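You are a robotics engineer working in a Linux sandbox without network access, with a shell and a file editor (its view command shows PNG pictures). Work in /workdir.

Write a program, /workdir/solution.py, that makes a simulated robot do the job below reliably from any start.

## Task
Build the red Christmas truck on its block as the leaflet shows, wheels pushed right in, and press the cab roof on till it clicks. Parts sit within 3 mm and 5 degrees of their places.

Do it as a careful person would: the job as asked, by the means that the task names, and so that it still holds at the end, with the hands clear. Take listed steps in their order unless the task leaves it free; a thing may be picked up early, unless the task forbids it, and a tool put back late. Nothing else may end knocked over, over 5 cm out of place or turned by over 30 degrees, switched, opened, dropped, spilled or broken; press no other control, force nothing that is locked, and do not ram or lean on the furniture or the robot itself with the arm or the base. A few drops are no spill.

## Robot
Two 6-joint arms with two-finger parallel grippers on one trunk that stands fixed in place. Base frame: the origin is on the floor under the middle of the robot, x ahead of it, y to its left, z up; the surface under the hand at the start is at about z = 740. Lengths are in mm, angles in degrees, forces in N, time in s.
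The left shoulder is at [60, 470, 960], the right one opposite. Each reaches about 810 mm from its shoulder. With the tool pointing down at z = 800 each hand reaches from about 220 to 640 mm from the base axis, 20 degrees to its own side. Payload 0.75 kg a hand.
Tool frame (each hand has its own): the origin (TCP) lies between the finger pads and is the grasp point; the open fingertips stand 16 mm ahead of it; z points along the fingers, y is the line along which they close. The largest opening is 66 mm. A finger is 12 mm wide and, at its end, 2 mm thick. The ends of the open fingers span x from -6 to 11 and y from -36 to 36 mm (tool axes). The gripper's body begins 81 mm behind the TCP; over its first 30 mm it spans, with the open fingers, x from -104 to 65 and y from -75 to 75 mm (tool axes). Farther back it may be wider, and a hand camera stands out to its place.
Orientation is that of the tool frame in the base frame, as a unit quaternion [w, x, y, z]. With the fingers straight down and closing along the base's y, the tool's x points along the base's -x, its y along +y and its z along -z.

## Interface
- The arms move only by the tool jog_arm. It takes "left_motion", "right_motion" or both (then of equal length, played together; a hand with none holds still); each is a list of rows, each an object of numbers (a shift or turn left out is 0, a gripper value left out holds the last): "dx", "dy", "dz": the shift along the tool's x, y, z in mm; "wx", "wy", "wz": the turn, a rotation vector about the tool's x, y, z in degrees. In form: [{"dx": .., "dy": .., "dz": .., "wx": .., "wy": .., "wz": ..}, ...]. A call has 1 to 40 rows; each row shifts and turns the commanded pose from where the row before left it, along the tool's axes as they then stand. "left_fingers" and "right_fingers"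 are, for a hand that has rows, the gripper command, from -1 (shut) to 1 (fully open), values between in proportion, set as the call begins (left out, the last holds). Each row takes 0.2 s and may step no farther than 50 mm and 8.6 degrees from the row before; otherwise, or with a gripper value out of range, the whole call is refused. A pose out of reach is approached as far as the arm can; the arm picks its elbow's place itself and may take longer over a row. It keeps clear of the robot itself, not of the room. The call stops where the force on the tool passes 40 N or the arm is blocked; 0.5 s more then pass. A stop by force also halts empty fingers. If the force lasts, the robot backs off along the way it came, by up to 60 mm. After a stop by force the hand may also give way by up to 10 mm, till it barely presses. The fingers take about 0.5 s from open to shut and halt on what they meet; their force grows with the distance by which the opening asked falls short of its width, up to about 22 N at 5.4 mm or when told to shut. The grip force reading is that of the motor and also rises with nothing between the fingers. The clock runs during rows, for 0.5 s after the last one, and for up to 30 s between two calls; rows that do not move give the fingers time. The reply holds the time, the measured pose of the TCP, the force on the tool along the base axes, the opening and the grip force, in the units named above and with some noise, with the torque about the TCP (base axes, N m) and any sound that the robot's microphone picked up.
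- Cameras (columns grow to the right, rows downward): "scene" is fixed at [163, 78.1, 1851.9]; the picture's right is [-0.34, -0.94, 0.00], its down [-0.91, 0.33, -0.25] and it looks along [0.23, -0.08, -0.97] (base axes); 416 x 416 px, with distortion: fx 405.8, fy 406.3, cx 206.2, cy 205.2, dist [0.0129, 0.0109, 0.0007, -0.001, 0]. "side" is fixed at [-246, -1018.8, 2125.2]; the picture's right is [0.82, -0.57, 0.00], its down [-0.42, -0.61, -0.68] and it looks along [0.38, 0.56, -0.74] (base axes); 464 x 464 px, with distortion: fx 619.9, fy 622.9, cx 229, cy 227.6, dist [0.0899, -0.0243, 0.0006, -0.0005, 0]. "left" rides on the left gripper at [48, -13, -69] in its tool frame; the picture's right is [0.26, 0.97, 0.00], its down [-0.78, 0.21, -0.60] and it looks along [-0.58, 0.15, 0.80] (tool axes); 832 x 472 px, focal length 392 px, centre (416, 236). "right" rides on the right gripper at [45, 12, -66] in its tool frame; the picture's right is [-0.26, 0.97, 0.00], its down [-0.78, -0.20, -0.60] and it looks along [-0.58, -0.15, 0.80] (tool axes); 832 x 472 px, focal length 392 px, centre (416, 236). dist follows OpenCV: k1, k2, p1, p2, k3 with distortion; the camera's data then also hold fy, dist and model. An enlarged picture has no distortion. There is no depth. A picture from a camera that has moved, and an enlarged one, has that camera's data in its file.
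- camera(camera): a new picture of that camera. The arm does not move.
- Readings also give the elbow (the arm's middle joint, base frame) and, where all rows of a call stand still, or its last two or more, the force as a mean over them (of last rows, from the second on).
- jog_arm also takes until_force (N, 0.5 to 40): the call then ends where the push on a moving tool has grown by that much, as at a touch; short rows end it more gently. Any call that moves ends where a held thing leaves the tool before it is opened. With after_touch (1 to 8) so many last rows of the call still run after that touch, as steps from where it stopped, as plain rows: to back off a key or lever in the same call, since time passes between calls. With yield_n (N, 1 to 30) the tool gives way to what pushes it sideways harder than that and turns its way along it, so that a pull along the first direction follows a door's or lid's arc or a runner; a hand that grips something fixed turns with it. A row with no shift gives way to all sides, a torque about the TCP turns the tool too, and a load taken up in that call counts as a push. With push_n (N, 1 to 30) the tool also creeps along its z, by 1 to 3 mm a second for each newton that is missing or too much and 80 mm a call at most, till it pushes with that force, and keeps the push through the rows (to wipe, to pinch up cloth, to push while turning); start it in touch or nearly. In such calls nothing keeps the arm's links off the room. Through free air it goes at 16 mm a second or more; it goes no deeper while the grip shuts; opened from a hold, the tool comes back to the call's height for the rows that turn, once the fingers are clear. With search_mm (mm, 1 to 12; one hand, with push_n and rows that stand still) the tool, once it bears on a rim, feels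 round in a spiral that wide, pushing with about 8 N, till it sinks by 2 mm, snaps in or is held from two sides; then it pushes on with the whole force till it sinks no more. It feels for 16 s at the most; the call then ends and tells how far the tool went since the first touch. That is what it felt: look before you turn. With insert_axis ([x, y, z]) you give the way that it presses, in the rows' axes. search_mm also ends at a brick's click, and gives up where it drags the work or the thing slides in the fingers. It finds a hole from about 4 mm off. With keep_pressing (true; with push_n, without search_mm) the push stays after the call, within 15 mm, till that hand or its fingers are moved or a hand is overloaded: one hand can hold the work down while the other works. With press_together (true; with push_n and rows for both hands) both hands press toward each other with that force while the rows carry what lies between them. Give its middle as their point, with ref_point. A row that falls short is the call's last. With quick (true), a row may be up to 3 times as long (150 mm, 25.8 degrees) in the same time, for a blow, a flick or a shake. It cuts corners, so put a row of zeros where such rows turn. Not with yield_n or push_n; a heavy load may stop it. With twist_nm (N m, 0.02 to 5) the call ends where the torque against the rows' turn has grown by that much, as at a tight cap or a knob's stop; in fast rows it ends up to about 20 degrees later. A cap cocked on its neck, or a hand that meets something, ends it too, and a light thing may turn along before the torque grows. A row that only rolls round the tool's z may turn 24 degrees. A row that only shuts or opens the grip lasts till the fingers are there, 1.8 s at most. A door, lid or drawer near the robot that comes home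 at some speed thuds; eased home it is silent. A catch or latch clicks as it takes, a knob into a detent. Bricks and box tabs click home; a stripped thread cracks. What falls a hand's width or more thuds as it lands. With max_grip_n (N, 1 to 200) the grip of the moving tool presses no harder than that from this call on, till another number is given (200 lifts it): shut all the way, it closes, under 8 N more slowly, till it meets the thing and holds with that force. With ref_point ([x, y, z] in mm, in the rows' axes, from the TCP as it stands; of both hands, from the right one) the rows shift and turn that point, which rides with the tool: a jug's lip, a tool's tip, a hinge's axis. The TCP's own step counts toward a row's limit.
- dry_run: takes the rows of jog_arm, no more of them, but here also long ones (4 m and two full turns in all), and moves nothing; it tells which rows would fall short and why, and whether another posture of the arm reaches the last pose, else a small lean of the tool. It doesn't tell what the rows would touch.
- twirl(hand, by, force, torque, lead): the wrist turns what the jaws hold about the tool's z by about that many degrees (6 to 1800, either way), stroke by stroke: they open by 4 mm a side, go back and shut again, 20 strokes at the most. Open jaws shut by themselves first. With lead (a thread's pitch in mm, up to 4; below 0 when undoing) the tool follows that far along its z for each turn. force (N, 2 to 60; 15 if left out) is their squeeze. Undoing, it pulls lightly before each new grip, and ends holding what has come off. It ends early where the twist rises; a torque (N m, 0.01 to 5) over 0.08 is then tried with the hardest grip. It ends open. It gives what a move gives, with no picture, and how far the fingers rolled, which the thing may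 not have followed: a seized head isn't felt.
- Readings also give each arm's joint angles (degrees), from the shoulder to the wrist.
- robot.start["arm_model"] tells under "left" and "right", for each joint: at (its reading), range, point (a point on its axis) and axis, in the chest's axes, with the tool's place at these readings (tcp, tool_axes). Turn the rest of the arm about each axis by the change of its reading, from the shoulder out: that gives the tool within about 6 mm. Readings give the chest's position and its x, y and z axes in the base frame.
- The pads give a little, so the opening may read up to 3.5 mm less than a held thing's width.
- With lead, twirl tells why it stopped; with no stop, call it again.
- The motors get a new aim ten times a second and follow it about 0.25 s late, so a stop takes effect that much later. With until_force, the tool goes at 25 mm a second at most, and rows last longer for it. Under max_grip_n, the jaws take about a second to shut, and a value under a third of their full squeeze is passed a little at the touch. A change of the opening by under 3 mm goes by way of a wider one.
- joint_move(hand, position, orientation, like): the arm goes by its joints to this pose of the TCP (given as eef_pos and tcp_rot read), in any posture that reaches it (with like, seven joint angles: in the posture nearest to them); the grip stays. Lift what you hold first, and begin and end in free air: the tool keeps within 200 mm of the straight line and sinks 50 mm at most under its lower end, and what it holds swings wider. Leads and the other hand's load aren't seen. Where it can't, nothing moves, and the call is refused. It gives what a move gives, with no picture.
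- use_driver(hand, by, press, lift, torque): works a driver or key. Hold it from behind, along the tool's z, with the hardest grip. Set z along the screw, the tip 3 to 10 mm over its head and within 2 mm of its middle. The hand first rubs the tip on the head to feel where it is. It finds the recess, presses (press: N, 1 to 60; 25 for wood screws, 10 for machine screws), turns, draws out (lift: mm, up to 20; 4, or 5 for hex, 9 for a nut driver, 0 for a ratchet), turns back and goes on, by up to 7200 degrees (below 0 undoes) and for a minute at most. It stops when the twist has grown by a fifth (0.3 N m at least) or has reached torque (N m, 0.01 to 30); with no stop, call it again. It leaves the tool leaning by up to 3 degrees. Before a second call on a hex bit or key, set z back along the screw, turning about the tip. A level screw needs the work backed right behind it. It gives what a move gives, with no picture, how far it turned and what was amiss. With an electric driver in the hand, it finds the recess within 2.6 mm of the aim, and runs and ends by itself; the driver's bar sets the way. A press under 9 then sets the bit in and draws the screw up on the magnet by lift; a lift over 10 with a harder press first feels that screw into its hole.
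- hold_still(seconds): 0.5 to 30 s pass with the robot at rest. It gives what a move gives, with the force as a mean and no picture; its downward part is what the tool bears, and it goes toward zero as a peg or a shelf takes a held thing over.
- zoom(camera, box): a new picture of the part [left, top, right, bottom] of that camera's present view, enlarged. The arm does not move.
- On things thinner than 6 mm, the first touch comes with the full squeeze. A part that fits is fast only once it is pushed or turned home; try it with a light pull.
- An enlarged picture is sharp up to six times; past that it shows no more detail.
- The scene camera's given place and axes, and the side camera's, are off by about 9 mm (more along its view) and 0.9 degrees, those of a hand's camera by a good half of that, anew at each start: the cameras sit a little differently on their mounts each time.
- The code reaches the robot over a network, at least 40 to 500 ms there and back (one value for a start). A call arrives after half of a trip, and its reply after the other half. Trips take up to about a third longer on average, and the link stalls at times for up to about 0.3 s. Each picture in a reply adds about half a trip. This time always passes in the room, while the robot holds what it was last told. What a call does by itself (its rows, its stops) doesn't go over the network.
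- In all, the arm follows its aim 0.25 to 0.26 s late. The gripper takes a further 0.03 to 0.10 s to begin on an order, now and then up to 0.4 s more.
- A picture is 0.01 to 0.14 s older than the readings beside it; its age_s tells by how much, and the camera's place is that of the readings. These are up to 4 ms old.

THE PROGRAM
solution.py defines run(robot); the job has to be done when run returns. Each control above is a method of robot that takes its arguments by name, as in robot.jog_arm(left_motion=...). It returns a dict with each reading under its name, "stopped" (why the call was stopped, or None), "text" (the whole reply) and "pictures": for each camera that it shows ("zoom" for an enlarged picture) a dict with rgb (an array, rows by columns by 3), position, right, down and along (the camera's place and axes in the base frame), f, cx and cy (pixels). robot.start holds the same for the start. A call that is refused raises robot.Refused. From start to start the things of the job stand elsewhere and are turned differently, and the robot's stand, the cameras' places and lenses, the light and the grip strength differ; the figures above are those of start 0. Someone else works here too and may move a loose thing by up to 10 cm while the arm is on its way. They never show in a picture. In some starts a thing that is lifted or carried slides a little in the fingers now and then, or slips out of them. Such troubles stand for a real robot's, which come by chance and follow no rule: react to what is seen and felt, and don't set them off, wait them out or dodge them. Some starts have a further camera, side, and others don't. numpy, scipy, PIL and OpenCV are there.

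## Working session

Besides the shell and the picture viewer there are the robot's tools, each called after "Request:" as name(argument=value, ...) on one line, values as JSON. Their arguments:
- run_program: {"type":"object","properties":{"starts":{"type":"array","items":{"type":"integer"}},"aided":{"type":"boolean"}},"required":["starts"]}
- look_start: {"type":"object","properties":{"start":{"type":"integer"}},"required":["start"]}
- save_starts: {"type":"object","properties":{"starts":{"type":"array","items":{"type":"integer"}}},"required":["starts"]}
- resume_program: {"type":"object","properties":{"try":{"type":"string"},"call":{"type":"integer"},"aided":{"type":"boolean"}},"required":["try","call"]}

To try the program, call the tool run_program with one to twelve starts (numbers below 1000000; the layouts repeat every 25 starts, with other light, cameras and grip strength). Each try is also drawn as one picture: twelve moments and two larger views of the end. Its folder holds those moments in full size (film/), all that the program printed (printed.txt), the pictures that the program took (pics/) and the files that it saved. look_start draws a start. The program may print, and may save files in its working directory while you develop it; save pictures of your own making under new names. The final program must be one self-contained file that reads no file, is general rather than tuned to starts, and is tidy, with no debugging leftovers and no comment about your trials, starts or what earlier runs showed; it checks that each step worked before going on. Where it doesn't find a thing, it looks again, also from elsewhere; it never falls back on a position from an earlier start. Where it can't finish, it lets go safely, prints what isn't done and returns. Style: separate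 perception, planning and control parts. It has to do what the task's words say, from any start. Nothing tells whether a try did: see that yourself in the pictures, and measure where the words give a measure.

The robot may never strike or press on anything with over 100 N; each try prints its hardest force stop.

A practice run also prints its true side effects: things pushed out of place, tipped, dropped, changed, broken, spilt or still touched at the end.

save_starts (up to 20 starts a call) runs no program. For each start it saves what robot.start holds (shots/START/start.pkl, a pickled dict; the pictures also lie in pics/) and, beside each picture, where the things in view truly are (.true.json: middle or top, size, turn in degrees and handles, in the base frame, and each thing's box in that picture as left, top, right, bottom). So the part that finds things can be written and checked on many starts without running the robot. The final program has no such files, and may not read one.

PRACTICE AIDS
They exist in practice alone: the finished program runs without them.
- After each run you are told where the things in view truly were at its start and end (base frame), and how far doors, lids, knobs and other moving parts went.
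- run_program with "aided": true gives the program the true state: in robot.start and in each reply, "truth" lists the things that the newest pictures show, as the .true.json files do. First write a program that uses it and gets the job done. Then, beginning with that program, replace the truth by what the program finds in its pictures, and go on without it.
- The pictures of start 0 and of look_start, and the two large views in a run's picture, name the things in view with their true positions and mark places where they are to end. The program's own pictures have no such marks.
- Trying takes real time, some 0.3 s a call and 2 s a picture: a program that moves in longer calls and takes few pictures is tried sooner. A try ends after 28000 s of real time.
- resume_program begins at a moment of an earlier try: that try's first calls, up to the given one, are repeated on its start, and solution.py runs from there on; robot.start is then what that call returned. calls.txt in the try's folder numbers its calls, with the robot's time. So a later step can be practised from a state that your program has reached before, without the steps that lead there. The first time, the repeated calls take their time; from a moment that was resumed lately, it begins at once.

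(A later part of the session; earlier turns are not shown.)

```bash
cd /workdir && cat src/35_world.py src/42_eyes.py && cat dev/hook.py dev/truthsurvey.py dev/build.py
```

```text
# ======================================================================================
# Perception: what is known of the arms and the bench
# ======================================================================================

class ArmModel:
    """Where the tool truly is for the joint angles that the motors read.

    The errors are a twist of the base, a twist of the tool and the offsets of the four middle
    joints. They are learnt from every picture in which the hand's camera finds the board.
    """

    SPREAD = np.array([14, 14, 16, 0.7, 0.7, 1.3, 2, 2, 2, 0.7, 0.7, 2.5, 0.8, 0.8, 3, 1.8])
    SCATTER = np.diag([0.35, 0.35, 0.35, 0.12, 0.12, 0.12]) ** 2

    def __init__(self, chain, bench):
        self.chain, self.bench, self.base = chain, bench, np.eye(4)
        self.errors = np.zeros(len(self.SPREAD))
        self.covariance = np.diag(self.SPREAD ** 2)
        self.sightings = []
        self.trim = np.eye(4)

    def terms(self, errors):
        return (twisted(np.eye(4), errors[:6]) @ self.base, twisted(np.eye(4), errors[6:12]),
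                np.r_[0, errors[12:], 0])

    def _forward(self, joints, errors):
        base, tool, offsets = self.terms(errors)
        return base @ self.chain.forward(joints + offsets) @ tool

    def forward(self, joints):
        return self.bench.pose @ self._forward(joints, self.errors) @ self.trim

    def inverse(self, where, ease=False):
        base, tool, offsets = self.terms(self.errors)
        where = inv(self.bench.pose @ base) @ where @ inv(tool @ self.trim)
        joints, spare = self.chain.inverse(self.chain.eased(where) if ease else where)
        joints = joints - offsets
        return joints, np.minimum(spare, self.chain.spare(joints))

    def elbow_and_wrist(self, joints):
        base, _, offsets = self.terms(self.errors)
        return [apply(self.bench.pose @ base, point)
                for point in self.chain.elbow_and_wrist(joints + offsets)]

    @property
    def shoulder(self):
        return apply(self.bench.pose @ self.terms(self.errors)[0], self.chain.shoulder)

    def _slopes(self, joints):
        here = self._forward(joints, self.errors)
        return np.stack([twist_between(here, self._forward(joints, self.errors + 0.01 * step)) / 0.01
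                         for step in np.eye(len(self.errors))], -1)

    def uncertainty(self, joints):
        slopes = self._slopes(joints)
        return slopes @ self.covariance @ slopes.T + self.SCATTER

    def learn(self, joints, seen, information):
        weight = information @ np.linalg.inv(np.eye(6) + self.SCATTER @ information)
        self.sightings.append((joints, seen, weight))
        all_joints, all_seen, weights = (np.array(column) for column in zip(*self.sightings))
        for _ in range(3):
            slopes = self._slopes(all_joints)
            miss = twist_between(self._forward(all_joints, self.errors), all_seen)
            surprise = np.einsum("ni,nij,nj->n", miss, weights, miss)
            pull = np.einsum("nik,nij,n->nkj", slopes, weights, 1 / (1 + surprise / (20 + 3 * np.median(surprise))))
            self.covariance = np.linalg.inv(np.diag(self.SPREAD ** -2) + np.einsum("nkj,njl->kl", pull, slopes))
            self.errors = self.errors + self.covariance @ (
                np.einsum("nkj,nj->k", pull, miss) - self.errors / self.SPREAD ** 2)
        self.trim = inv(self._forward(joints, self.errors)) @ seen


def tool_reading(reply, side):
    turning = Rotation.from_quat(np.roll(reply[f"{side}_tcp_rot"], -1))
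    return pose(reply[f"{side}_eef_pos"], turning.as_matrix())


class Hand:
    """The state of one arm, with the bodies by which it hides things from the cameras."""

    def __init__(self, side, start, bench):
        self.side = side
        self.sign = 1 if side == "left" else -1
        chest = pose(start["chest position"], squared_up(np.array(start["chest axes"]).T))
        self.chain = Chain(start["arm_model"][side], chest)
        self.model = ArmModel(self.chain, bench)
        self.given_mount = inv(tool_reading(start, side)) @ camera_pose(start["pictures"][side])
        self.tool = Frame(parent=bench)
        self.camera = Frame(self.given_mount, self.tool)
        self.gripper = Body("gripper", gripper_shape(-13 * self.sign), parent=self.tool)
        self.fingers = [Body("finger", finger_shape(s, 0.6), parent=self.tool) for s in (1, -1)]
        self.links = [Body("link", link_shape(length, 50), parent=bench)
                      for length in (self.chain.upper, self.chain.fore)]
        self.bodies = [*self.fingers, self.gripper, *self.links]
        self.joints = self.opening = self.held = None
        self.take(start)

    def take(self, reply):
        self.opening = reply[f"{self.side}_grip_width"]
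        for finger, sign in zip(self.fingers, (1, -1)):
            finger.local = pose(sign * self.opening / 2 * Y)
        self.joints = self.chain.inverse(tool_reading(reply, self.side))[0]
        self.place()

    def place(self):
        self.tool.pose = self.model.forward(self.joints)
        points = [self.model.shoulder, *self.model.elbow_and_wrist(self.joints)]
        for link, a, b in zip(self.links, points, points[1:]):
            link.pose = pose(a, swing(Z, unit(b - a)))


def spread_about(centre, axes, deviations):
    """Covariance of a body's twist from deviations along and about some axes through a point of it."""
    lever = np.cross(centre, axes.T).T * RAD
    root = np.block([[axes, lever], [0 * axes, axes]]) * deviations
    return root @ root.T


class Movable(Body):
    """A body that may move, with the covariance of its pose and how well it matched when last seen."""

    def __init__(self, name, shape, where):
        super().__init__(name, shape, where)
        self.spread = np.zeros((6, 6))
        self.match = None
        self.loosen(0.2, 0.05, 0.05, 0.1)

    def loosen(self, across, up, tip, swivel):
        self.spread = self.spread + spread_about(self.shape.middle, self.pose[:3, :3].T,
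                                                 (across, across, up, tip, tip, swivel))

    @property
    def doubt(self):
        """By about how far a point of it may be off."""
        return np.sqrt(np.diag(self.spread) @ np.repeat((1, (self.shape.radius * RAD) ** 2), 3) / 2)


class Part(Movable):
    def __init__(self, kind, where):
        super().__init__(kind.name, kind.shape, where)
        self.kind = kind
        self.seat = None
        self.failed_grips = []
        self.is_doubtful = False

    def relabel(self, twin):
        """Turns its axes in a way that leaves the part the same."""
        back = np.kron(np.eye(2), twin[:3, :3].T)
        self.local, self.spread = self.local @ twin, back @ self.spread @ back.T

    def loosen_in_grip(self, shift, lean):
        pads = inv(self.local) @ pose(PAD)
        self.spread = self.spread + spread_about(pads[:3, 3], pads[:3, :3],
                                                 (shift, shift, shift, 0.7 * lean, lean, 0.4 * lean))


class World:
    """Everything in the frame of the board. What stays put when the board slides rides on `bench`."""

    def __init__(self, start):
        self.bench = Frame()
        self.table = Body("table", table_shape(), parent=self.bench)
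        self.platform = Body("platform", platform_shape(), parent=self.bench)
        self.divider = Body("divider", divider_shape(), pose((-15, -348, -9)), self.bench)
        self.leaflet = Body("leaflet", leaflet_shape(), pose((340, 0, -9)), self.bench)
        self.scene_camera = Frame(parent=self.bench)
        self.hands = [Hand(side, start, self.bench) for side in ("left", "right")]
        self.board = Body("board", board_shape())
        self.chassis = Movable("chassis", chassis_shape(), pose(DECK * Z))
        self.seats = truck_seats(self.chassis)
        self.parts = []
        self.needs_survey = True

    def place_robot(self, base):
        self.platform.local = base
        for hand in self.hands:
            hand.model.base = base
            hand.place()

    def seat_part(self, seat, part):
        part.attach(seat.parent)
        seat.part, part.seat, seat.presses = part, seat, 0
        for other in self.seats:
            if other.on is seat:
                other.parent, other.local = part, other.on_host

    def unseat(self, part):
        if part.seat:
            part.seat.part, part.seat.is_done, part.seat = None, False, None
        part.attach(None)

    def forget(self, part):
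        self.unseat(part)
        self.parts.remove(part)
        self.needs_survey = True

    def shift_bench(self, motion):
        """The board has slid, so that seen from it all else has moved like this."""
        self.bench.local = motion @ self.bench.local
        for part in self.loose:
            if np.any(np.abs(part.middle[:2]) > self.board.shape.high[:2]):
                part.local = motion @ part.local
            part.loosen(1, 0.5, 1, 1)

    @property
    def loose(self):
        return [part for part in self.parts if part.parent is None]

    def lacks(self, kind):
        return sum(part.kind is kind for part in self.parts) < sum(seat.kind is kind for seat in self.seats)

    def jostle_truck(self, share=1.0):
        """After a touch the chassis may have shifted between its fences, and the parts on it."""
        self.chassis.loosen(1.2 * share, 0, 0, 1.3 * share)
        for part in self.parts:
            if part.seat:
                part.loosen(0.3 * share, 0, 0, 0.2 * share)

    @property
    def things(self):
        return [self.table, self.platform, self.board, self.divider, self.leaflet, self.chassis,
                *self.parts]

    @property
    def scenery(self):
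        return self.things + [body for hand in self.hands for body in hand.bodies]


def find_slide(world, views, distances):
    """Finds out whether the board has slid on the table, by about one of these distances."""
    before, best, found = world.bench.local, 0.55, None
    marks = [world.board] + [body for body in world.things if body.rides_on(world.chassis)]
    for distance in distances:
        for across in (distance, distance / 4):
            spread = (across, across, 1, 0.05, 0.05, min(across / 5, 3))
            fit = Fit(views, marks, world.scenery, {world.bench: spread}).search(2500).refine()
        if fit.support(world.board)[0] > best:
            best, found = fit.support(world.board)[0] + 0.03, levelled(world.bench.local @ inv(before))
        world.bench.local = before
    if found is not None:
        world.shift_bench(found)


class Eyes:
    """Keeps the world up to date from the pictures of the hands' cameras."""

    GOOD_MATCH, FEWEST_POINTS = 0.42, 20

    def __init__(self, robot, world):
        self.robot, self.world = robot, world
        self.last_view = None

    def find_mount(self, hand, picture):
        """Finds how the camera sits on the hand, from where the fingers show in its picture."""
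        tool = Frame()
        camera = Frame(hand.given_mount, tool)
        fingers = [Body("finger", finger_shape(side), pose(side * hand.opening / 2 * Y))
                   for side in (1, -1)]
        for finger in fingers:
            finger.shape.keep_edges(finger.shape.edges[:, 2] > -35)
        fit = Fit([View(picture, camera)], fingers, fingers, {tool: (4, 3, 5, 0.3, 0.3, 0.3)})
        fit.search().refine((10, 6, 3, 3))
        hand.camera.local = camera.pose

    def look(self, hand, subject=None):
        """Fits the hand and the things near it to a new picture. Tells whether the subject showed."""
        world, model = self.world, hand.model
        picture = self.robot.camera(camera=hand.side)["pictures"][hand.side]
        model.trim = np.eye(4)
        hand.place()
        self.last_view = View(picture, hand.camera)
        views = [self.last_view]
        spread = 2 * model.uncertainty(hand.joints)
        if self._find_hand(views, hand, spread) < 0.5:
            hand.place()
            find_slide(world, views, (8,))
            self._find_hand(views, hand, spread)
        near = [world.chassis] + [part for part in world.parts if part.seat or part is subject
                                  or norm((part.middle - hand.tool.pose[:3, 3])[:2]) < 150]
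        near = [body for body in near if self._find(views, body, body is subject)]
        self.fit = fit = Fit(views, [world.board, *near], world.scenery,
                             {hand.tool: spread, **{body: body.spread for body in near}})
        fit.refine((6, 3))
        for k, body in enumerate(near, 1):
            body.match = fit.support(body)[0]
            if body.match > self.GOOD_MATCH:
                body.spread = fit.covariance[6 * k:6 * k + 6, 6 * k:6 * k + 6]
            more = 1 if body.match > self.GOOD_MATCH else 4
            body.loosen(*more * np.array((0.2, 0.01, 0.01, 0.1) if body is world.chassis else [0.2] * 4))
        world.chassis.local = levelled(world.chassis.local, DECK)
        model.learn(hand.joints, hand.tool.local,
                    np.linalg.inv(fit.covariance[:6, :6]) - np.linalg.inv(spread))
        return subject in near and subject.match > self.GOOD_MATCH

    def _find_hand(self, views, hand, spread):
        world = self.world
        marks = [world.board] + [body for body in (world.chassis, *world.parts) if body is not hand.held]
        if np.trace(spread[:3, :3]) > 4:
            Fit(views, marks, world.scenery, {hand.tool: spread}).search(1500 if hand.model.sightings else 6000)
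            Fit(views, marks, world.scenery, {hand.tool: 0.2 * spread}).search().refine()
        fit = Fit(views, [world.board], world.scenery, {hand.tool: spread}).refine((6,), most=400)
        match, count = fit.support()
        return match if count > 2 * self.FEWEST_POINTS else 1

    def _find(self, views, body, persist):
        """Tells whether a body is in view; one whose place is in doubt is brought onto its edges."""
        scenery = self.world.scenery
        riders = [other for other in self.world.things if other.rides_on(body)]
        body.match = None
        if sum(len(Outline(views[0], rider, scenery, 100)) for rider in riders) < self.FEWEST_POINTS:
            return False
        if body.doubt < 0.8 and not persist:
            return True
        body.match, found = 0, None
        for wider in (1, 8, 50)[:3 if persist else 1]:
            fit = Fit(views, riders, scenery, {body: wider * body.spread})
            searched = wider > 1 or body.doubt >= 0.8
            if searched:
                fit.search(500 if wider == 1 else 2500)
            match = fit.refine((6, 3), most=300).support()[0]
            if match > body.match + 0.04:
                body.match, found = match, searched and (body.local, wider * body.spread)
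            fit.undo()
            if body.match > 0.62:
                break
        if found and body.match > self.GOOD_MATCH:
            body.local, body.spread = found
        return body.match > self.GOOD_MATCH
# development logging, appended to the sources
import time as _t, sys as _s, traceback as _tb, glob, json
_s.path.insert(0,'/workdir/dev')
np.set_printoptions(precision=1,suppress=True,linewidth=170)
exec('def overlay'+open('/workdir/dev/lib.py').read().split('def overlay')[1].split('def plot')[0])
exec('NAMES'+open('/workdir/dev/plan.py').read().split('NAMES',1)[1].split('if __name__')[0])
_log=open('log.txt','w'); _G={'t':0,'n':0}
def say(*a): print(f"{_G['t']:6.1f}",re.sub(r' +',' ',' '.join(map(str,a))),file=_log,flush=True)
def wrap(cls,name):
    def deco(g):
        f=getattr(cls,name); setattr(cls,name,lambda s,*a,**k:g(f,s,*a,**k))
    return deco
@wrap(Arm,'_take')
def _(f,s,r):
    _G['t']=r['time']; odd=[l for l in r['text'].split('\n') if l and not l.startswith(('time:','left_','right_','chest','left joints allow','right joints allow','stops so far'))]
    if odd: say('  TEXT',odd)
    return f(s,r)
@wrap(Arm,'follow')
def _(f,s,*a,**k):
    f(s,*a,**k)
    if not s.aim_is_known: say('  OFF',s.miss(),s.wanted,s.hand.joints,s.reply[s.hand.side+'_contact_force'])
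@wrap(Arm,'creep')
def _(f,s,g,**k):
    r=f(s,g,**k); say('  creep',r,(s.hand.tool.pose-g)[:3,3]); return r
@wrap(Worker,'_slide_in')
def _(f,s,*a): r=f(s,*a); say('  peck',r); return r
@wrap(World,'shift_bench')
def _(f,s,m): f(s,m); say('BENCH',m[:3,3],rotvec(m),s.bench.pose[:3,3])
@wrap(Arm,'land')
def _(f,s,g,w,p):
    f(s,g,w,p); say('  land',(apply(s.hand.tool.pose,p)-apply(g,p)).ravel())
@wrap(Arm,'grip')
def _(f,s):
    m=twist_between(s.hand.model.forward(s.wanted),s.hand.tool.pose); f(s); say('  grip',s.hand.opening,m[:3])
@wrap(Eyes,'look')
def _(f,s,h,sub=None):
    T=sub.local if sub else None; ok=f(s,h,sub); F=s.fit; _G['n']+=1; tag=[x.name for x in _tb.extract_stack() if x.name not in('_','<lambda>')][-1]; c=s.world.chassis
    cv2.imwrite(f"L{_G['n']:03}_{tag}.jpg",overlay(F.views[0],F.outlines,1)[...,::-1])
    say(f"  L{_G['n']} {tag} b{F.support(s.world.board)[0]:.2f} t{norm(h.model.trim[:3,3]):.1f} c{c.match or 0:.2f}/{c.doubt:.1f}",f'{ok} {sub.match or 0:.2f}/{sub.doubt:.1f} {twist_between(T,sub.local)}' if sub else ''); return ok
@wrap(Seat,'misfit')
def _(f,s,w):
    r=f(s,w); tag=_s._getframe(2).f_code.co_name
    if tag in('check','fit') and r[1]+r[2]>1e-3: say('  misfit',tag,s.name,np.array(r))
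    return r
@wrap(Worker,'press')
def _(f,s,seat): say('PRESS',seat.name); return f(s,seat)
@wrap(Mishap,'__init__')
def _(f,s,*a): say('MISHAP',*a); f(s,*a)
_nc=next_carry
def next_carry(pl,w,seat):
    t0=_t.process_time(); r=_nc(pl,w,seat); say('==',seat.name,f'{_t.process_time()-t0:.1f}s',r and f'{r[0].name} {r[0].middle.round()} cost {r[1].cost:.0f} {describe(r[1],seat if r[2] else None)}'); return r
import pickle as _pk
REC=[]; _G['calls']=0
class _Rob:
    def __init__(s,r): s._r=r; s.start=r.start; s.Refused=r.Refused
    def __getattr__(s,n):
        f=getattr(s._r,n)
        def g(**k):
            _G['calls']+=1; return f(**k)
        return g
@wrap(Arm,'_rows')
def _(f,s,c): _G['cmd']=np.array(c); return f(s,c)
@wrap(Arm,'_jog')
def _(f,s,rows,*a,**k):
    q0=s.hand.joints
    try: f(s,rows,*a,**k)
    finally: REC.append(dict(k='jog',side=s.hand.side,t=_G['t'],q0=q0,cmd=_G.pop('cmd',None),want=s.wanted,q=s.hand.joints,F=s.reply[s.hand.side+'_contact_force'],T=s.hand.tool.pose,tag=[x.name for x in _tb.extract_stack() if x.name not in('_','<lambda>')][-6:]))
@wrap(Eyes,'look')
def _(f,s,h,sub=None):
    ok=f(s,h,sub); REC.append(dict(k='look',side=h.side,t=_G['t'],q=h.joints,T=h.tool.pose,n=_G['n'])); return ok
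def _names():
    d={n:v for n,v in globals().items() if isinstance(v,type) and v.__module__==__name__}
    for i,k in enumerate(KINDS): d[f'K{i}']=k; d[f'S{i}']=k.shape
    d['robot']=_G.get('robot'); return d
def save_state(job,path):
    ids={id(v):n for n,v in _names().items() if v is not None}
    class P(_pk.Pickler):
        def persistent_id(s,o): return ids.get(id(o))
    job.eyes.fit=None; P(open(path,'wb')).dump(job)
def load_state(path):
    d=_names()
    class U(_pk.Unpickler):
        def persistent_load(s,n): return d[n]
    return U(open(path,'rb')).load()
@wrap(Job,'move_something')
def _(f,s,seat):
    save_state(s,f"ck{_G['calls']}.pkl"); say('CK',_G['calls']); _pk.dump(REC,open('rec.pkl','wb')); return f(s,seat)
_run=run
def run(robot):
    robot=_G['robot']=_Rob(robot)
    try:
        if 'RESUME' in globals():
            job=load_state(RESUME); job.get_ready=lambda:0; _G['calls']=int(RESUME.split('ck')[-1][:-4]); del job.get_ready; Job.get_ready=lambda s:0; job.build()
        else: _run(robot)
    except BaseException: say('CRASH',_tb.format_exc()); print('CRASH',_tb.format_exc()[-500:])
    finally:
        import resource; say('END cpu',round(_t.process_time()),'MB',resource.getrusage(0).ru_maxrss//1000); _pk.dump(REC,open('rec.pkl','wb'))
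class Surveyor:
    def __init__(s,robot,world): s.robot,s.world=robot,world; s.n=0
    def find_board(s): s.K=fill(s.world,truth_of(int(os.getcwd().split('start')[-1])))
    def survey(s):
        W=s.world; W.needs_survey=False; s.n+=1
        for p in W.loose: p.loosen(1.5,.5,1,2)
        if s.n>1: say('SURVEY')
import sys,glob
s=''.join(open(f).read() for f in sorted(glob.glob('/workdir/src/*.py')))
for a in sys.argv[1:]: s+='\n'+(f'RESUME="/workdir/runs/{a}"\n' if a.endswith('.pkl') else open(f'/workdir/dev/{a}.py').read())
compile(s,'solution.py','exec'); open('/workdir/solution.py','w').write(s)
```

```bash
cd /workdir && cat src/50_planning.py
```

```text
# ======================================================================================
# Planning
# ======================================================================================

NEVER = 1e3
PICK_PLAY, RELEASE_PLAY = 11.0, 6.0
TALLEST_LOOSE = 112
STAND_OFF = 45
VIEW_DISTANCE = 215
ATTITUDES = np.array([turn(heading * Z) @ turn((180 - tilt) * Y) @ turn(roll * Z)
                      for tilt in range(0, 61, 10) for heading in range(0, 360 if tilt else 1, 20)
                      for roll in range(0, 360, 30)])


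def apply_all(poses, points):
    return points @ np.swapaxes(poses[..., :3, :3], -1, -2) + poses[..., None, :3, 3]


def cloud(shape, step):
    return np.vstack([shape.skin(step)[0], shape.edges[::max(1, round(step / EDGE_STEP)), :3],
                      shape.corners])


class Relief:
    """The height of what stands on the bench, in cells of 1 mm, grown by several margins."""

    CORNER, CELLS = np.array([-330, -620]), (900, 1300)
    MARGINS = np.array([0, 1, 2, 3, 5, 8, 12, 18])
    FINE = 8

    def __init__(self, bodies):
        self.height = np.full(self.CELLS, -9, np.float32)
        for body in bodies:
            for solid in body.shape.bulk:
                if solid.material != TABLE:
                    self._paint(solid, body.pose)
        grown, self.layers = np.round(self.height * self.FINE).astype(np.int16), []
        for margin in range(self.MARGINS[-1] + 1):
            if margin in self.MARGINS:
                self.layers.append(grown.ravel())
            kernel = cv2.getStructuringElement((cv2.MORPH_CROSS, cv2.MORPH_RECT)[margin % 2], (3, 3))
            grown = np.maximum(grown + self.FINE, cv2.dilate(grown, kernel) + self.FINE * (margin % 2))

    def _paint(self, solid, where):
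        corners = apply(where, solid.corners)
        flat = corners[:, :2] - self.CORNER
        low = np.clip(np.floor(flat.min(0)).astype(int), 0, self.CELLS)
        high = np.clip(np.ceil(flat.max(0)).astype(int) + 1, 0, self.CELLS)
        x, y = np.ogrid[low[0]:high[0], low[1]:high[1]]
        x, y = x + self.CORNER[0], y + self.CORNER[1]
        top = np.full(high - low, corners[:, 2].max())
        for a, b, c, d in solid.planes @ inv(where):
            if c > 0.05:
                top = np.minimum(top, -(a * x + b * y + d) / c)
        for a, b, d in ConvexHull(corners[:, :2]).equations:
            top[a * x + b * y + d > 0] = -99
        window = self.height[low[0]:high[0], low[1]:high[1]]
        np.maximum(window, top, out=window)

    def _cells(self, points):
        cell = np.clip(np.rint(points[..., :2] - self.CORNER), 0, np.subtract(self.CELLS, 1)).astype(int)
        return cell[..., 0] * self.CELLS[1] + cell[..., 1]

    def under(self, points):
        return self.height.ravel()[self._cells(points)]

    def clearance(self, clouds):
        """For each cloud of points the widest margin that it keeps, or -1."""
        cells, z = self._cells(clouds), clouds[..., 2] * self.FINE
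        near = np.nonzero(z < self.layers[-1][cells])
        rows, cells, z = near[0], cells[near], z[near]
        out = np.full(len(clouds), self.MARGINS[-1])
        for layer, less in zip(self.layers[::-1], [*self.MARGINS[-2::-1], -1]):
            near = z < layer[cells]
            rows, cells, z = rows[near], cells[near], z[near]
            out[rows] = less
        return out


class Planner:
    """Chooses grips and ways for one hand."""

    def __init__(self, hand):
        self.hand = hand
        self.finger = finger_shape(1)
        fine, coarse = cloud(self.finger, 3), cloud(self.finger, 7)
        self.tip_cloud = fine[fine[:, 2] > 0]
        self.finger_cloud = np.vstack([self.tip_cloud, coarse[coarse[:, 2] <= 0]])
        self.body_cloud = cloud(hand.gripper.shape, 12)
        self._holds = {}

    def fingers(self, points, openings):
        one = points + np.multiply.outer(openings, Y / 2)[..., None, :]
        return np.concatenate([one, one * (1, -1, 1)], -2)

    def room(self, relief, tools, opening, load=None):
        """Clearance of the whole gripper, and of what it carries, at these tool poses."""
        points = [self.fingers(self.finger_cloud, opening), self.body_cloud]
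        if load is not None:
            points.append(apply(load.local, cloud(load.shape, 6)))
        return relief.clearance(apply_all(np.asarray(tools), np.vstack(points)))

    def holds(self, kind, row):
        """Whether only the pads touch the part in this grip."""
        if (kind, row) not in self._holds:
            points = apply(inv(kind.grips[row, 0]), kind.shape.edges[:, :3])
            beside = np.c_[points[:, 0], np.abs(points[:, 1]) - kind.widths[row] / 2 - 1.5, points[:, 2]]
            self._holds[kind, row] = (self.finger.distance(beside).min() > 0
                                      and self.hand.gripper.shape.distance(points).min() > 3)
        return self._holds[kind, row]

    def posture_cost(self, tools):
        """How awkward these tool poses are for the arm and for its camera."""
        cost = np.full(tools.shape[:-2], NEVER)
        chosen = tools[..., 2, 2] < -0.25
        tools = tools[chosen]
        joints, spare = self.hand.model.inverse(tools)
        gaze = angle(tools[:, :3, :3] @ self.hand.camera.local[:3, 2], -Z)
        cost[chosen] = (np.interp(spare, (0.5, 3, 8, 20), (20, 10, 3, 0), left=NEVER)
                        + np.interp(joints[:, 2], (20, 35), (5, 0))
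                        + (angle(tools[:, :3, 2], -Z) / 40) ** 2 + (np.maximum(gaze - 40, 0) / 25) ** 2
                        + 6 * np.abs(tools[:, 2, 1]) + np.maximum(np.abs(joints[:, 3]) - 100, 0) / 10)
        return cost

    def room_cost(self, relief, tools, widths, play):
        """How tight it is for the gripper at these tool poses, and just above them."""
        fingers = np.concatenate([self.fingers(self.tip_cloud, widths), self.fingers(
            self.finger_cloud, np.minimum(widths + play, WIDEST))], -2)
        body = apply_all(tools, self.body_cloud)
        elbow, wrist = self.hand.model.elbow_and_wrist(self.hand.model.inverse(tools)[0])
        forearm = wrist[:, None] + np.linspace(0, 0.6, 12)[:, None] * (elbow - wrist)[:, None] - 55 * Z
        off_board = (np.abs(body[..., 1]) > 345) & (body[..., 2] < 40)
        return (np.interp(relief.clearance(apply_all(tools, fingers)), (0, 1, 2, 3, 5), (25, 8, 3, 1, 0), left=NEVER)
                + np.interp(relief.clearance(np.concatenate([body, forearm], 1)), (1, 2, 3, 5, 8, 12),
                            (25, 14, 9, 4, 1.5, 0), left=NEVER)
                + 10 * off_board.any(1))

    def way_out(self, relief, tool, opening, part):
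        """The direction in which the open hand best backs off from a part, or comes to it."""
        steps = np.array([3, 6, 10, 16, 24, 34, STAND_OFF])
        fingers = self.fingers(self.finger_cloud[self.finger_cloud[:, 2] > -30], opening)
        best, best_score = Z, -np.inf
        for rise, aside in itertools.product((0, 0.3, 0.6, 1), (0, -12, 12, -25, 25)):
            way = unit(rise * Z - (1 - rise) * tool[:3, :3] @ rot(aside * X)[:, 2])
            tools = np.array([pose(way * step) @ tool for step in steps])
            to_part = part.shape.distance(apply_all(inv(part.pose) @ tools, fingers).reshape(-1, 3))
            score = (np.min(self.room(relief, tools, opening) - steps / 12, initial=3)
                     + np.min(to_part, initial=4) - rise - abs(aside) / 30
                     - NEVER * (self.hand.model.inverse(tools[-1], ease=True)[1] < 0))
            if score > best_score:
                best, best_score = way, score
        return best

    def way_in(self, relief, tool):
        """The nearest offset from this pose at which the hand and its load have room all round."""
        offsets = np.array([(x, y, z) for z in range(10, 130, 10) for x in (0, -7, 7) for y in (0, -7, 7)])
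        tools = np.array([pose(offset) @ tool for offset in offsets])
        room = self.room(relief, tools, self.hand.opening, self.hand.held)
        return offsets[np.argmin(norm(offsets, axis=1) + 30 * np.maximum(5 - room, 0))]

    def best_of(self, relief, tools, opening, costs=0.0, play=0.0):
        """The index of the easiest of these tool poses, or None."""
        costs = costs + self.posture_cost(tools)
        chosen = np.argsort(costs)[:150]
        chosen = chosen[costs[chosen] < NEVER]
        if not len(chosen):
            return None
        costs = costs[chosen] + self.room_cost(relief, tools[chosen], np.full(len(chosen), opening), play)
        return chosen[costs.argmin()] if costs.min() < NEVER else None

    def best_goal(self, relief, goals):
        """The easiest of these poses for the part as it is held, or None."""
        part = self.hand.held
        if not goals:
            return None
        places, costs = (np.array(column) for column in zip(*goals))
        twins = part.kind.twins
        tools = (places[:, None] @ np.linalg.inv(part.local @ twins)).reshape(-1, 4, 4)
        best = self.best_of(relief, tools, self.hand.opening, np.repeat(costs, len(twins)), RELEASE_PLAY - 2)
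        if best is None:
            return None
        part.relabel(twins[best % len(twins)])
        return places[best // len(twins)]

    def pointing(self, relief, point, target, axis, wish, opening):
        """An easy pose that has a point of the tool at the target and an axis of it about as wished."""
        tools = pose(target) @ ATTITUDES @ pose(-point)
        best = self.best_of(relief, tools, opening, (angle(tools[:, :3, :3] @ axis, wish) / 12) ** 2
                            + np.abs(self.hand.model.inverse(tools)[0][:, 5] - self.hand.joints[5]) / 90)
        return None if best is None else tools[best]

    def _ladder(self, joints):
        """Postures each a rung higher: straight up, or from the shoulder where that is out of reach."""
        model, rungs = self.hand.model, [joints]
        while model.forward(rungs[-1])[2, 3] < 420 and len(rungs) < 30:
            higher, spare = model.inverse(pose(20 * Z) @ model.forward(rungs[-1]), ease=True)
            rungs.append(higher if spare > 0 else rungs[-1] - (0, 2, 0, 0, 0, 0))
        return np.array(rungs), model.forward(np.array(rungs))[:, 2, 3]

    def route(self, relief, goal, opening):
        """Postures that lead up, across and down to the goal, clear of everything."""
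        hand = self.hand
        (up, up_heights), (down, down_heights) = self._ladder(hand.joints), self._ladder(goal)
        ends = hand.model.forward(np.array([hand.joints, goal]))
        distance, turning = gap(*ends)
        far = distance > 70 or turning > 30
        enough = 18 if far else min(8, self.room(relief, ends, opening, hand.held).min())
        lowest = np.vstack([self.body_cloud, [16 * Z]] + (
            [apply(hand.held.local, hand.held.shape.corners)] if hand.held else []))
        for height in range(0, 420, 20):
            a, b = up[:np.searchsorted(up_heights, height) + 1], down[:np.searchsorted(down_heights, height) + 1]
            count = int(np.abs((b[-1] - a[-1]) * (1, 1, 1, 0.4, 0.4, 0.25)).max() / 1.5) + 2
            tools = hand.model.forward(np.linspace(a[-1], b[-1], count))
            if far and apply_all(tools, lowest)[..., 2].min() < TALLEST_LOOSE:
                continue
            if self.room(relief, tools, opening, hand.held).min() >= max(enough, 1):
                break
        return np.vstack([a, b[::-1]])


def clearest_sight(part, screens, shoulder):
    """The direction, on the side of this shoulder, in which a camera sees most of a part's edges."""
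    points = apply(part.pose, part.shape.edges[::3, :3])
    outward = unit((part.middle - shoulder) * (1, 1, 0))

    def merit(way):
        eye = part.middle - VIEW_DISTANCE * way
        shown = cast(screens, eye, unit(points - eye))[0] > norm(points - eye, axis=1) - 1.5
        return shown.mean() + 0.3 * np.abs(way @ part.pose[:3, :3]).min()

    return max((unit(rot(heading * Z) @ outward - dip * Z)
                for heading in range(-45, 46, 15) for dip in (0.7, 1, 1.4)), key=merit)


class Stance:
    """What each grip costs one hand while a part is at one pose. Tightness is worked out on demand."""

    def __init__(self, planner, relief, kind, where, cost, play, grips, lead_in=None):
        self.planner, self.relief, self.kind, self.where = planner, relief, kind, where
        self.play, self.grips, self.lead_in = play, grips, lead_in
        self.by_twin = (planner.posture_cost(where @ grips) + cost).astype(np.float32)
        self.costs = self.by_twin.min(1)
        self.checked = self.costs >= NEVER

    def check(self, rows):
        rows = rows[~self.checked[rows]]
        row, twin = np.nonzero(self.by_twin[rows] < NEVER)
        row = rows[row]
        for k in range(0, len(row), 100):
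            r, t = row[k:k + 100], twin[k:k + 100]
            tools = self.where @ self.grips[r, t]
            cost = self.planner.room_cost(self.relief, tools, self.kind.widths[r], self.play)
            if self.lead_in is not None:
                cost = np.maximum(cost, self.planner.room_cost(
                    self.relief, pose(self.lead_in) @ tools, self.kind.widths[r], self.play))
            self.by_twin[r, t] += cost
        self.costs[rows] = self.by_twin[rows].min(1) + [
            0 if self.planner.holds(self.kind, r) else NEVER for r in rows]
        self.checked[rows] = True

    def grip(self, row):
        return self.grips[row, self.by_twin[row].argmin()]


class Carry:
    """One pick and place: which hand, the grip on the part as it lies, and as it is put down."""

    def __init__(self, pick, place, row, cost):
        self.hand = pick.planner.hand
        self.pick_grip, self.place_grip = pick.grip(row), place.grip(row)
        self.width, self.goal, self.cost = pick.kind.widths[row], place.where, cost


def cheapest_carries(picks, rests, places, legs):
    """The cheapest chain of so many carries. Each argument has a row of stances per pose, one per hand."""
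    layers = [picks] + [rests] * (legs - 1) + [places]
    grip_costs = picks[0][0].kind.costs
    for _ in range(400):
        tables = [np.array([[stance.costs for stance in row] for row in layer]) for layer in layers]
        arriving = [tables[-1]]
        for table in tables[-2:0:-1]:
            onward = (table + arriving[0].min(0) + grip_costs).min((1, 2))
            arriving.insert(0, table + onward[:, None, None])
        carries, here, settled = [], 0, True
        for leg in range(legs):
            total = tables[leg][here] + arriving[leg].min(0) + grip_costs
            if total.min() >= NEVER:
                return None
            side, row = np.unravel_index(total.argmin(), total.shape)
            there = arriving[leg][:, side, row].argmin()
            pair = layers[leg][here][side], layers[leg + 1][there][side]
            carries.append(Carry(*pair, row, total.min()))
            if not (pair[0].checked[row] and pair[1].checked[row]):
                settled = False
                both = pair[0].costs + pair[1].costs + grip_costs + NEVER * (pair[0].checked & pair[1].checked)
                rows = np.argsort(both)[:80 // pair[0].grips.shape[1] + 1]
                for stance in pair:
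                    stance.check(rows[both[rows] < NEVER])
            here = there
        if settled:
            return carries
    return None


def rest_poses(kind, relief):
    """Poses in which the part may be put down on free spots of the board, with their costs."""
    free = cv2.distanceTransform((np.abs(relief.height) < 0.5).astype(np.uint8), cv2.DIST_L2, 5)
    spots = []
    for _ in range(10):
        cell = np.unravel_index(free.argmax(), free.shape)
        spots.append(np.r_[cell + relief.CORNER, 0])
        cv2.circle(free, (int(cell[1]), int(cell[0])), 55, 0, -1)
    points, out = cloud(kind.shape, 5), []
    for up, cost in kind.rests:
        sweep = 360 // len(kind.twins) if abs(up @ kind.axis) > 0.9 else 360
        for spot, yaw in itertools.product(spots, range(0, sweep, 30)):
            where = pose(spot, rot(yaw * Z) @ swing(up, Z)) @ pose(-kind.shape.middle)
            where[2, 3] -= apply(where, points)[:, 2].min()
            footprint = apply(where, points) * (1, 1, 0) + 5.5 * Z
            if relief.under(footprint).min() > -1 and relief.clearance(footprint[None])[0] >= 5:
                out.append((where, cost))
    return out


def entries(seat):
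    """Poses in which a part may be let go in its seat, with their costs.

    Where the fingers have no room or the arm no reach, a part need only be a little way in, and
    a thin one may lean. It slides the rest of the way, or is pressed home.
    """
    shape = seat.kind.shape
    out = [(pose(-seat.way * short) @ seat.pose, 0.7 * short)
           for short in np.linspace(0, min(7, seat.depth - 5), 4)]
    if seat.kind in (BED_SIDE, RAIL, TAILGATE):
        along = Y if seat.kind is TAILGATE else X
        pivot = pose((shape.low[2] + 2.5) * Z)
        for lean, pitch in itertools.product((-8, -4, 0, 4, 8), (-2, 0, 2)):
            tipped = pivot @ turn(lean * along + pitch * np.cross(Z, along)) @ inv(pivot)
            out.append((out[3][0] @ tipped, 5 + abs(lean) + 3 * abs(pitch)))
    return out


def plan_carries(planners, relief, part, goals, lead_in=None):
    """The cost of bringing a part to one of the goals, and the carries that it takes.

    If one grip won't do, the part is put down on the board in between.
    """
    kind = part.kind

    def stances(poses, *more):
        return [[Stance(planner, relief, kind, where, cost, *more) for planner in planners]
                for where, cost in poses]

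    take_costs = kind.take_costs
    for failed in part.failed_grips:
        apart = twist_between(failed, kind.takes.reshape(-1, 4, 4)).reshape(*kind.takes.shape[:2], 6)
        take_costs = take_costs + 6 * np.exp(-np.sum((apart / 20) ** 2, -1))
    picks = stances([(part.pose, take_costs)], PICK_PLAY, kind.takes)
    places = stances(goals, RELEASE_PLAY, kind.grips, lead_in)
    plans, rests = [(NEVER, [])], None
    for legs in (1, 2, 3) if places else ():
        if any(cost < 14 * legs for cost, _ in plans):
            break
        if legs == 2:
            rests = stances(rest_poses(kind, relief), PICK_PLAY, kind.grips)
        carries = cheapest_carries(picks, rests, places, legs) if legs == 1 or rests else None
        if carries:
            plans.append((carries[0].cost + 8 * (legs - 1), carries))
    return min(plans, key=lambda plan: plan[0])


def plan_to_seat(planners, things, part, seat):
    relief = Relief([body for body in things if body is not part])
    lead_in = None
    if seat.kind is WHEEL:
        lead_in = -seat.way * (seat.depth + 6)
        tyre = cloud(WHEEL.shape, 5)
        tyre = apply(seat.pose, tyre[tyre[:, 1] < 0])
        if relief.clearance(np.array([tyre + share * lead_in for share in (0.3, 0.65, 1)])).min() < 2:
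            return NEVER, []
    return plan_carries(planners, relief, part, entries(seat), lead_in)


def next_carry(planners, world, seat):
    """The part to move next for this seat, its carry, and whether that ends in the seat.

    A loose part that is in the way is first put aside. Returns None if nothing helps.
    """
    spot = seat.pose[:3, 3]
    options = []
    for part in sorted((part for part in world.loose if part.kind is seat.kind),
                       key=lambda part: norm(part.middle - spot * (1, 4, 1))):
        cost, carries = plan_to_seat(planners, world.things, part, seat)
        options.append((cost + 12 * len(options), part, carries, len(carries) == 1))
        if cost < 16:
            break
    if not options:
        return None
    cost, wanted = min(options, key=lambda option: option[0])[:2]
    for other in world.loose if cost > 30 else ():
        if other is wanted or min(norm(other.middle - spot), norm(other.middle - wanted.middle)) > 150:
            continue
        things = [body for body in world.things if body is not other]
        then = plan_to_seat(planners, things, wanted, seat)[0]
        if then < min(cost - 12, NEVER):
            relief = Relief(things)
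            away = [(where, extra) for where, extra in rest_poses(other.kind, relief)
                    if min(norm(where[:3, 3] - spot), norm(where[:3, 3] - wanted.middle)) > 120
                    and abs(where[1, 3]) > 115 and where[2, 2] > 0.9]
            first, carries = plan_carries(planners, relief, other, away)
            options.append((first + 8 + then, other, carries, False))
    cost, part, carries, is_last = min(options, key=lambda option: option[0])
    return (part, carries[0], is_last) if cost < NEVER else None
```

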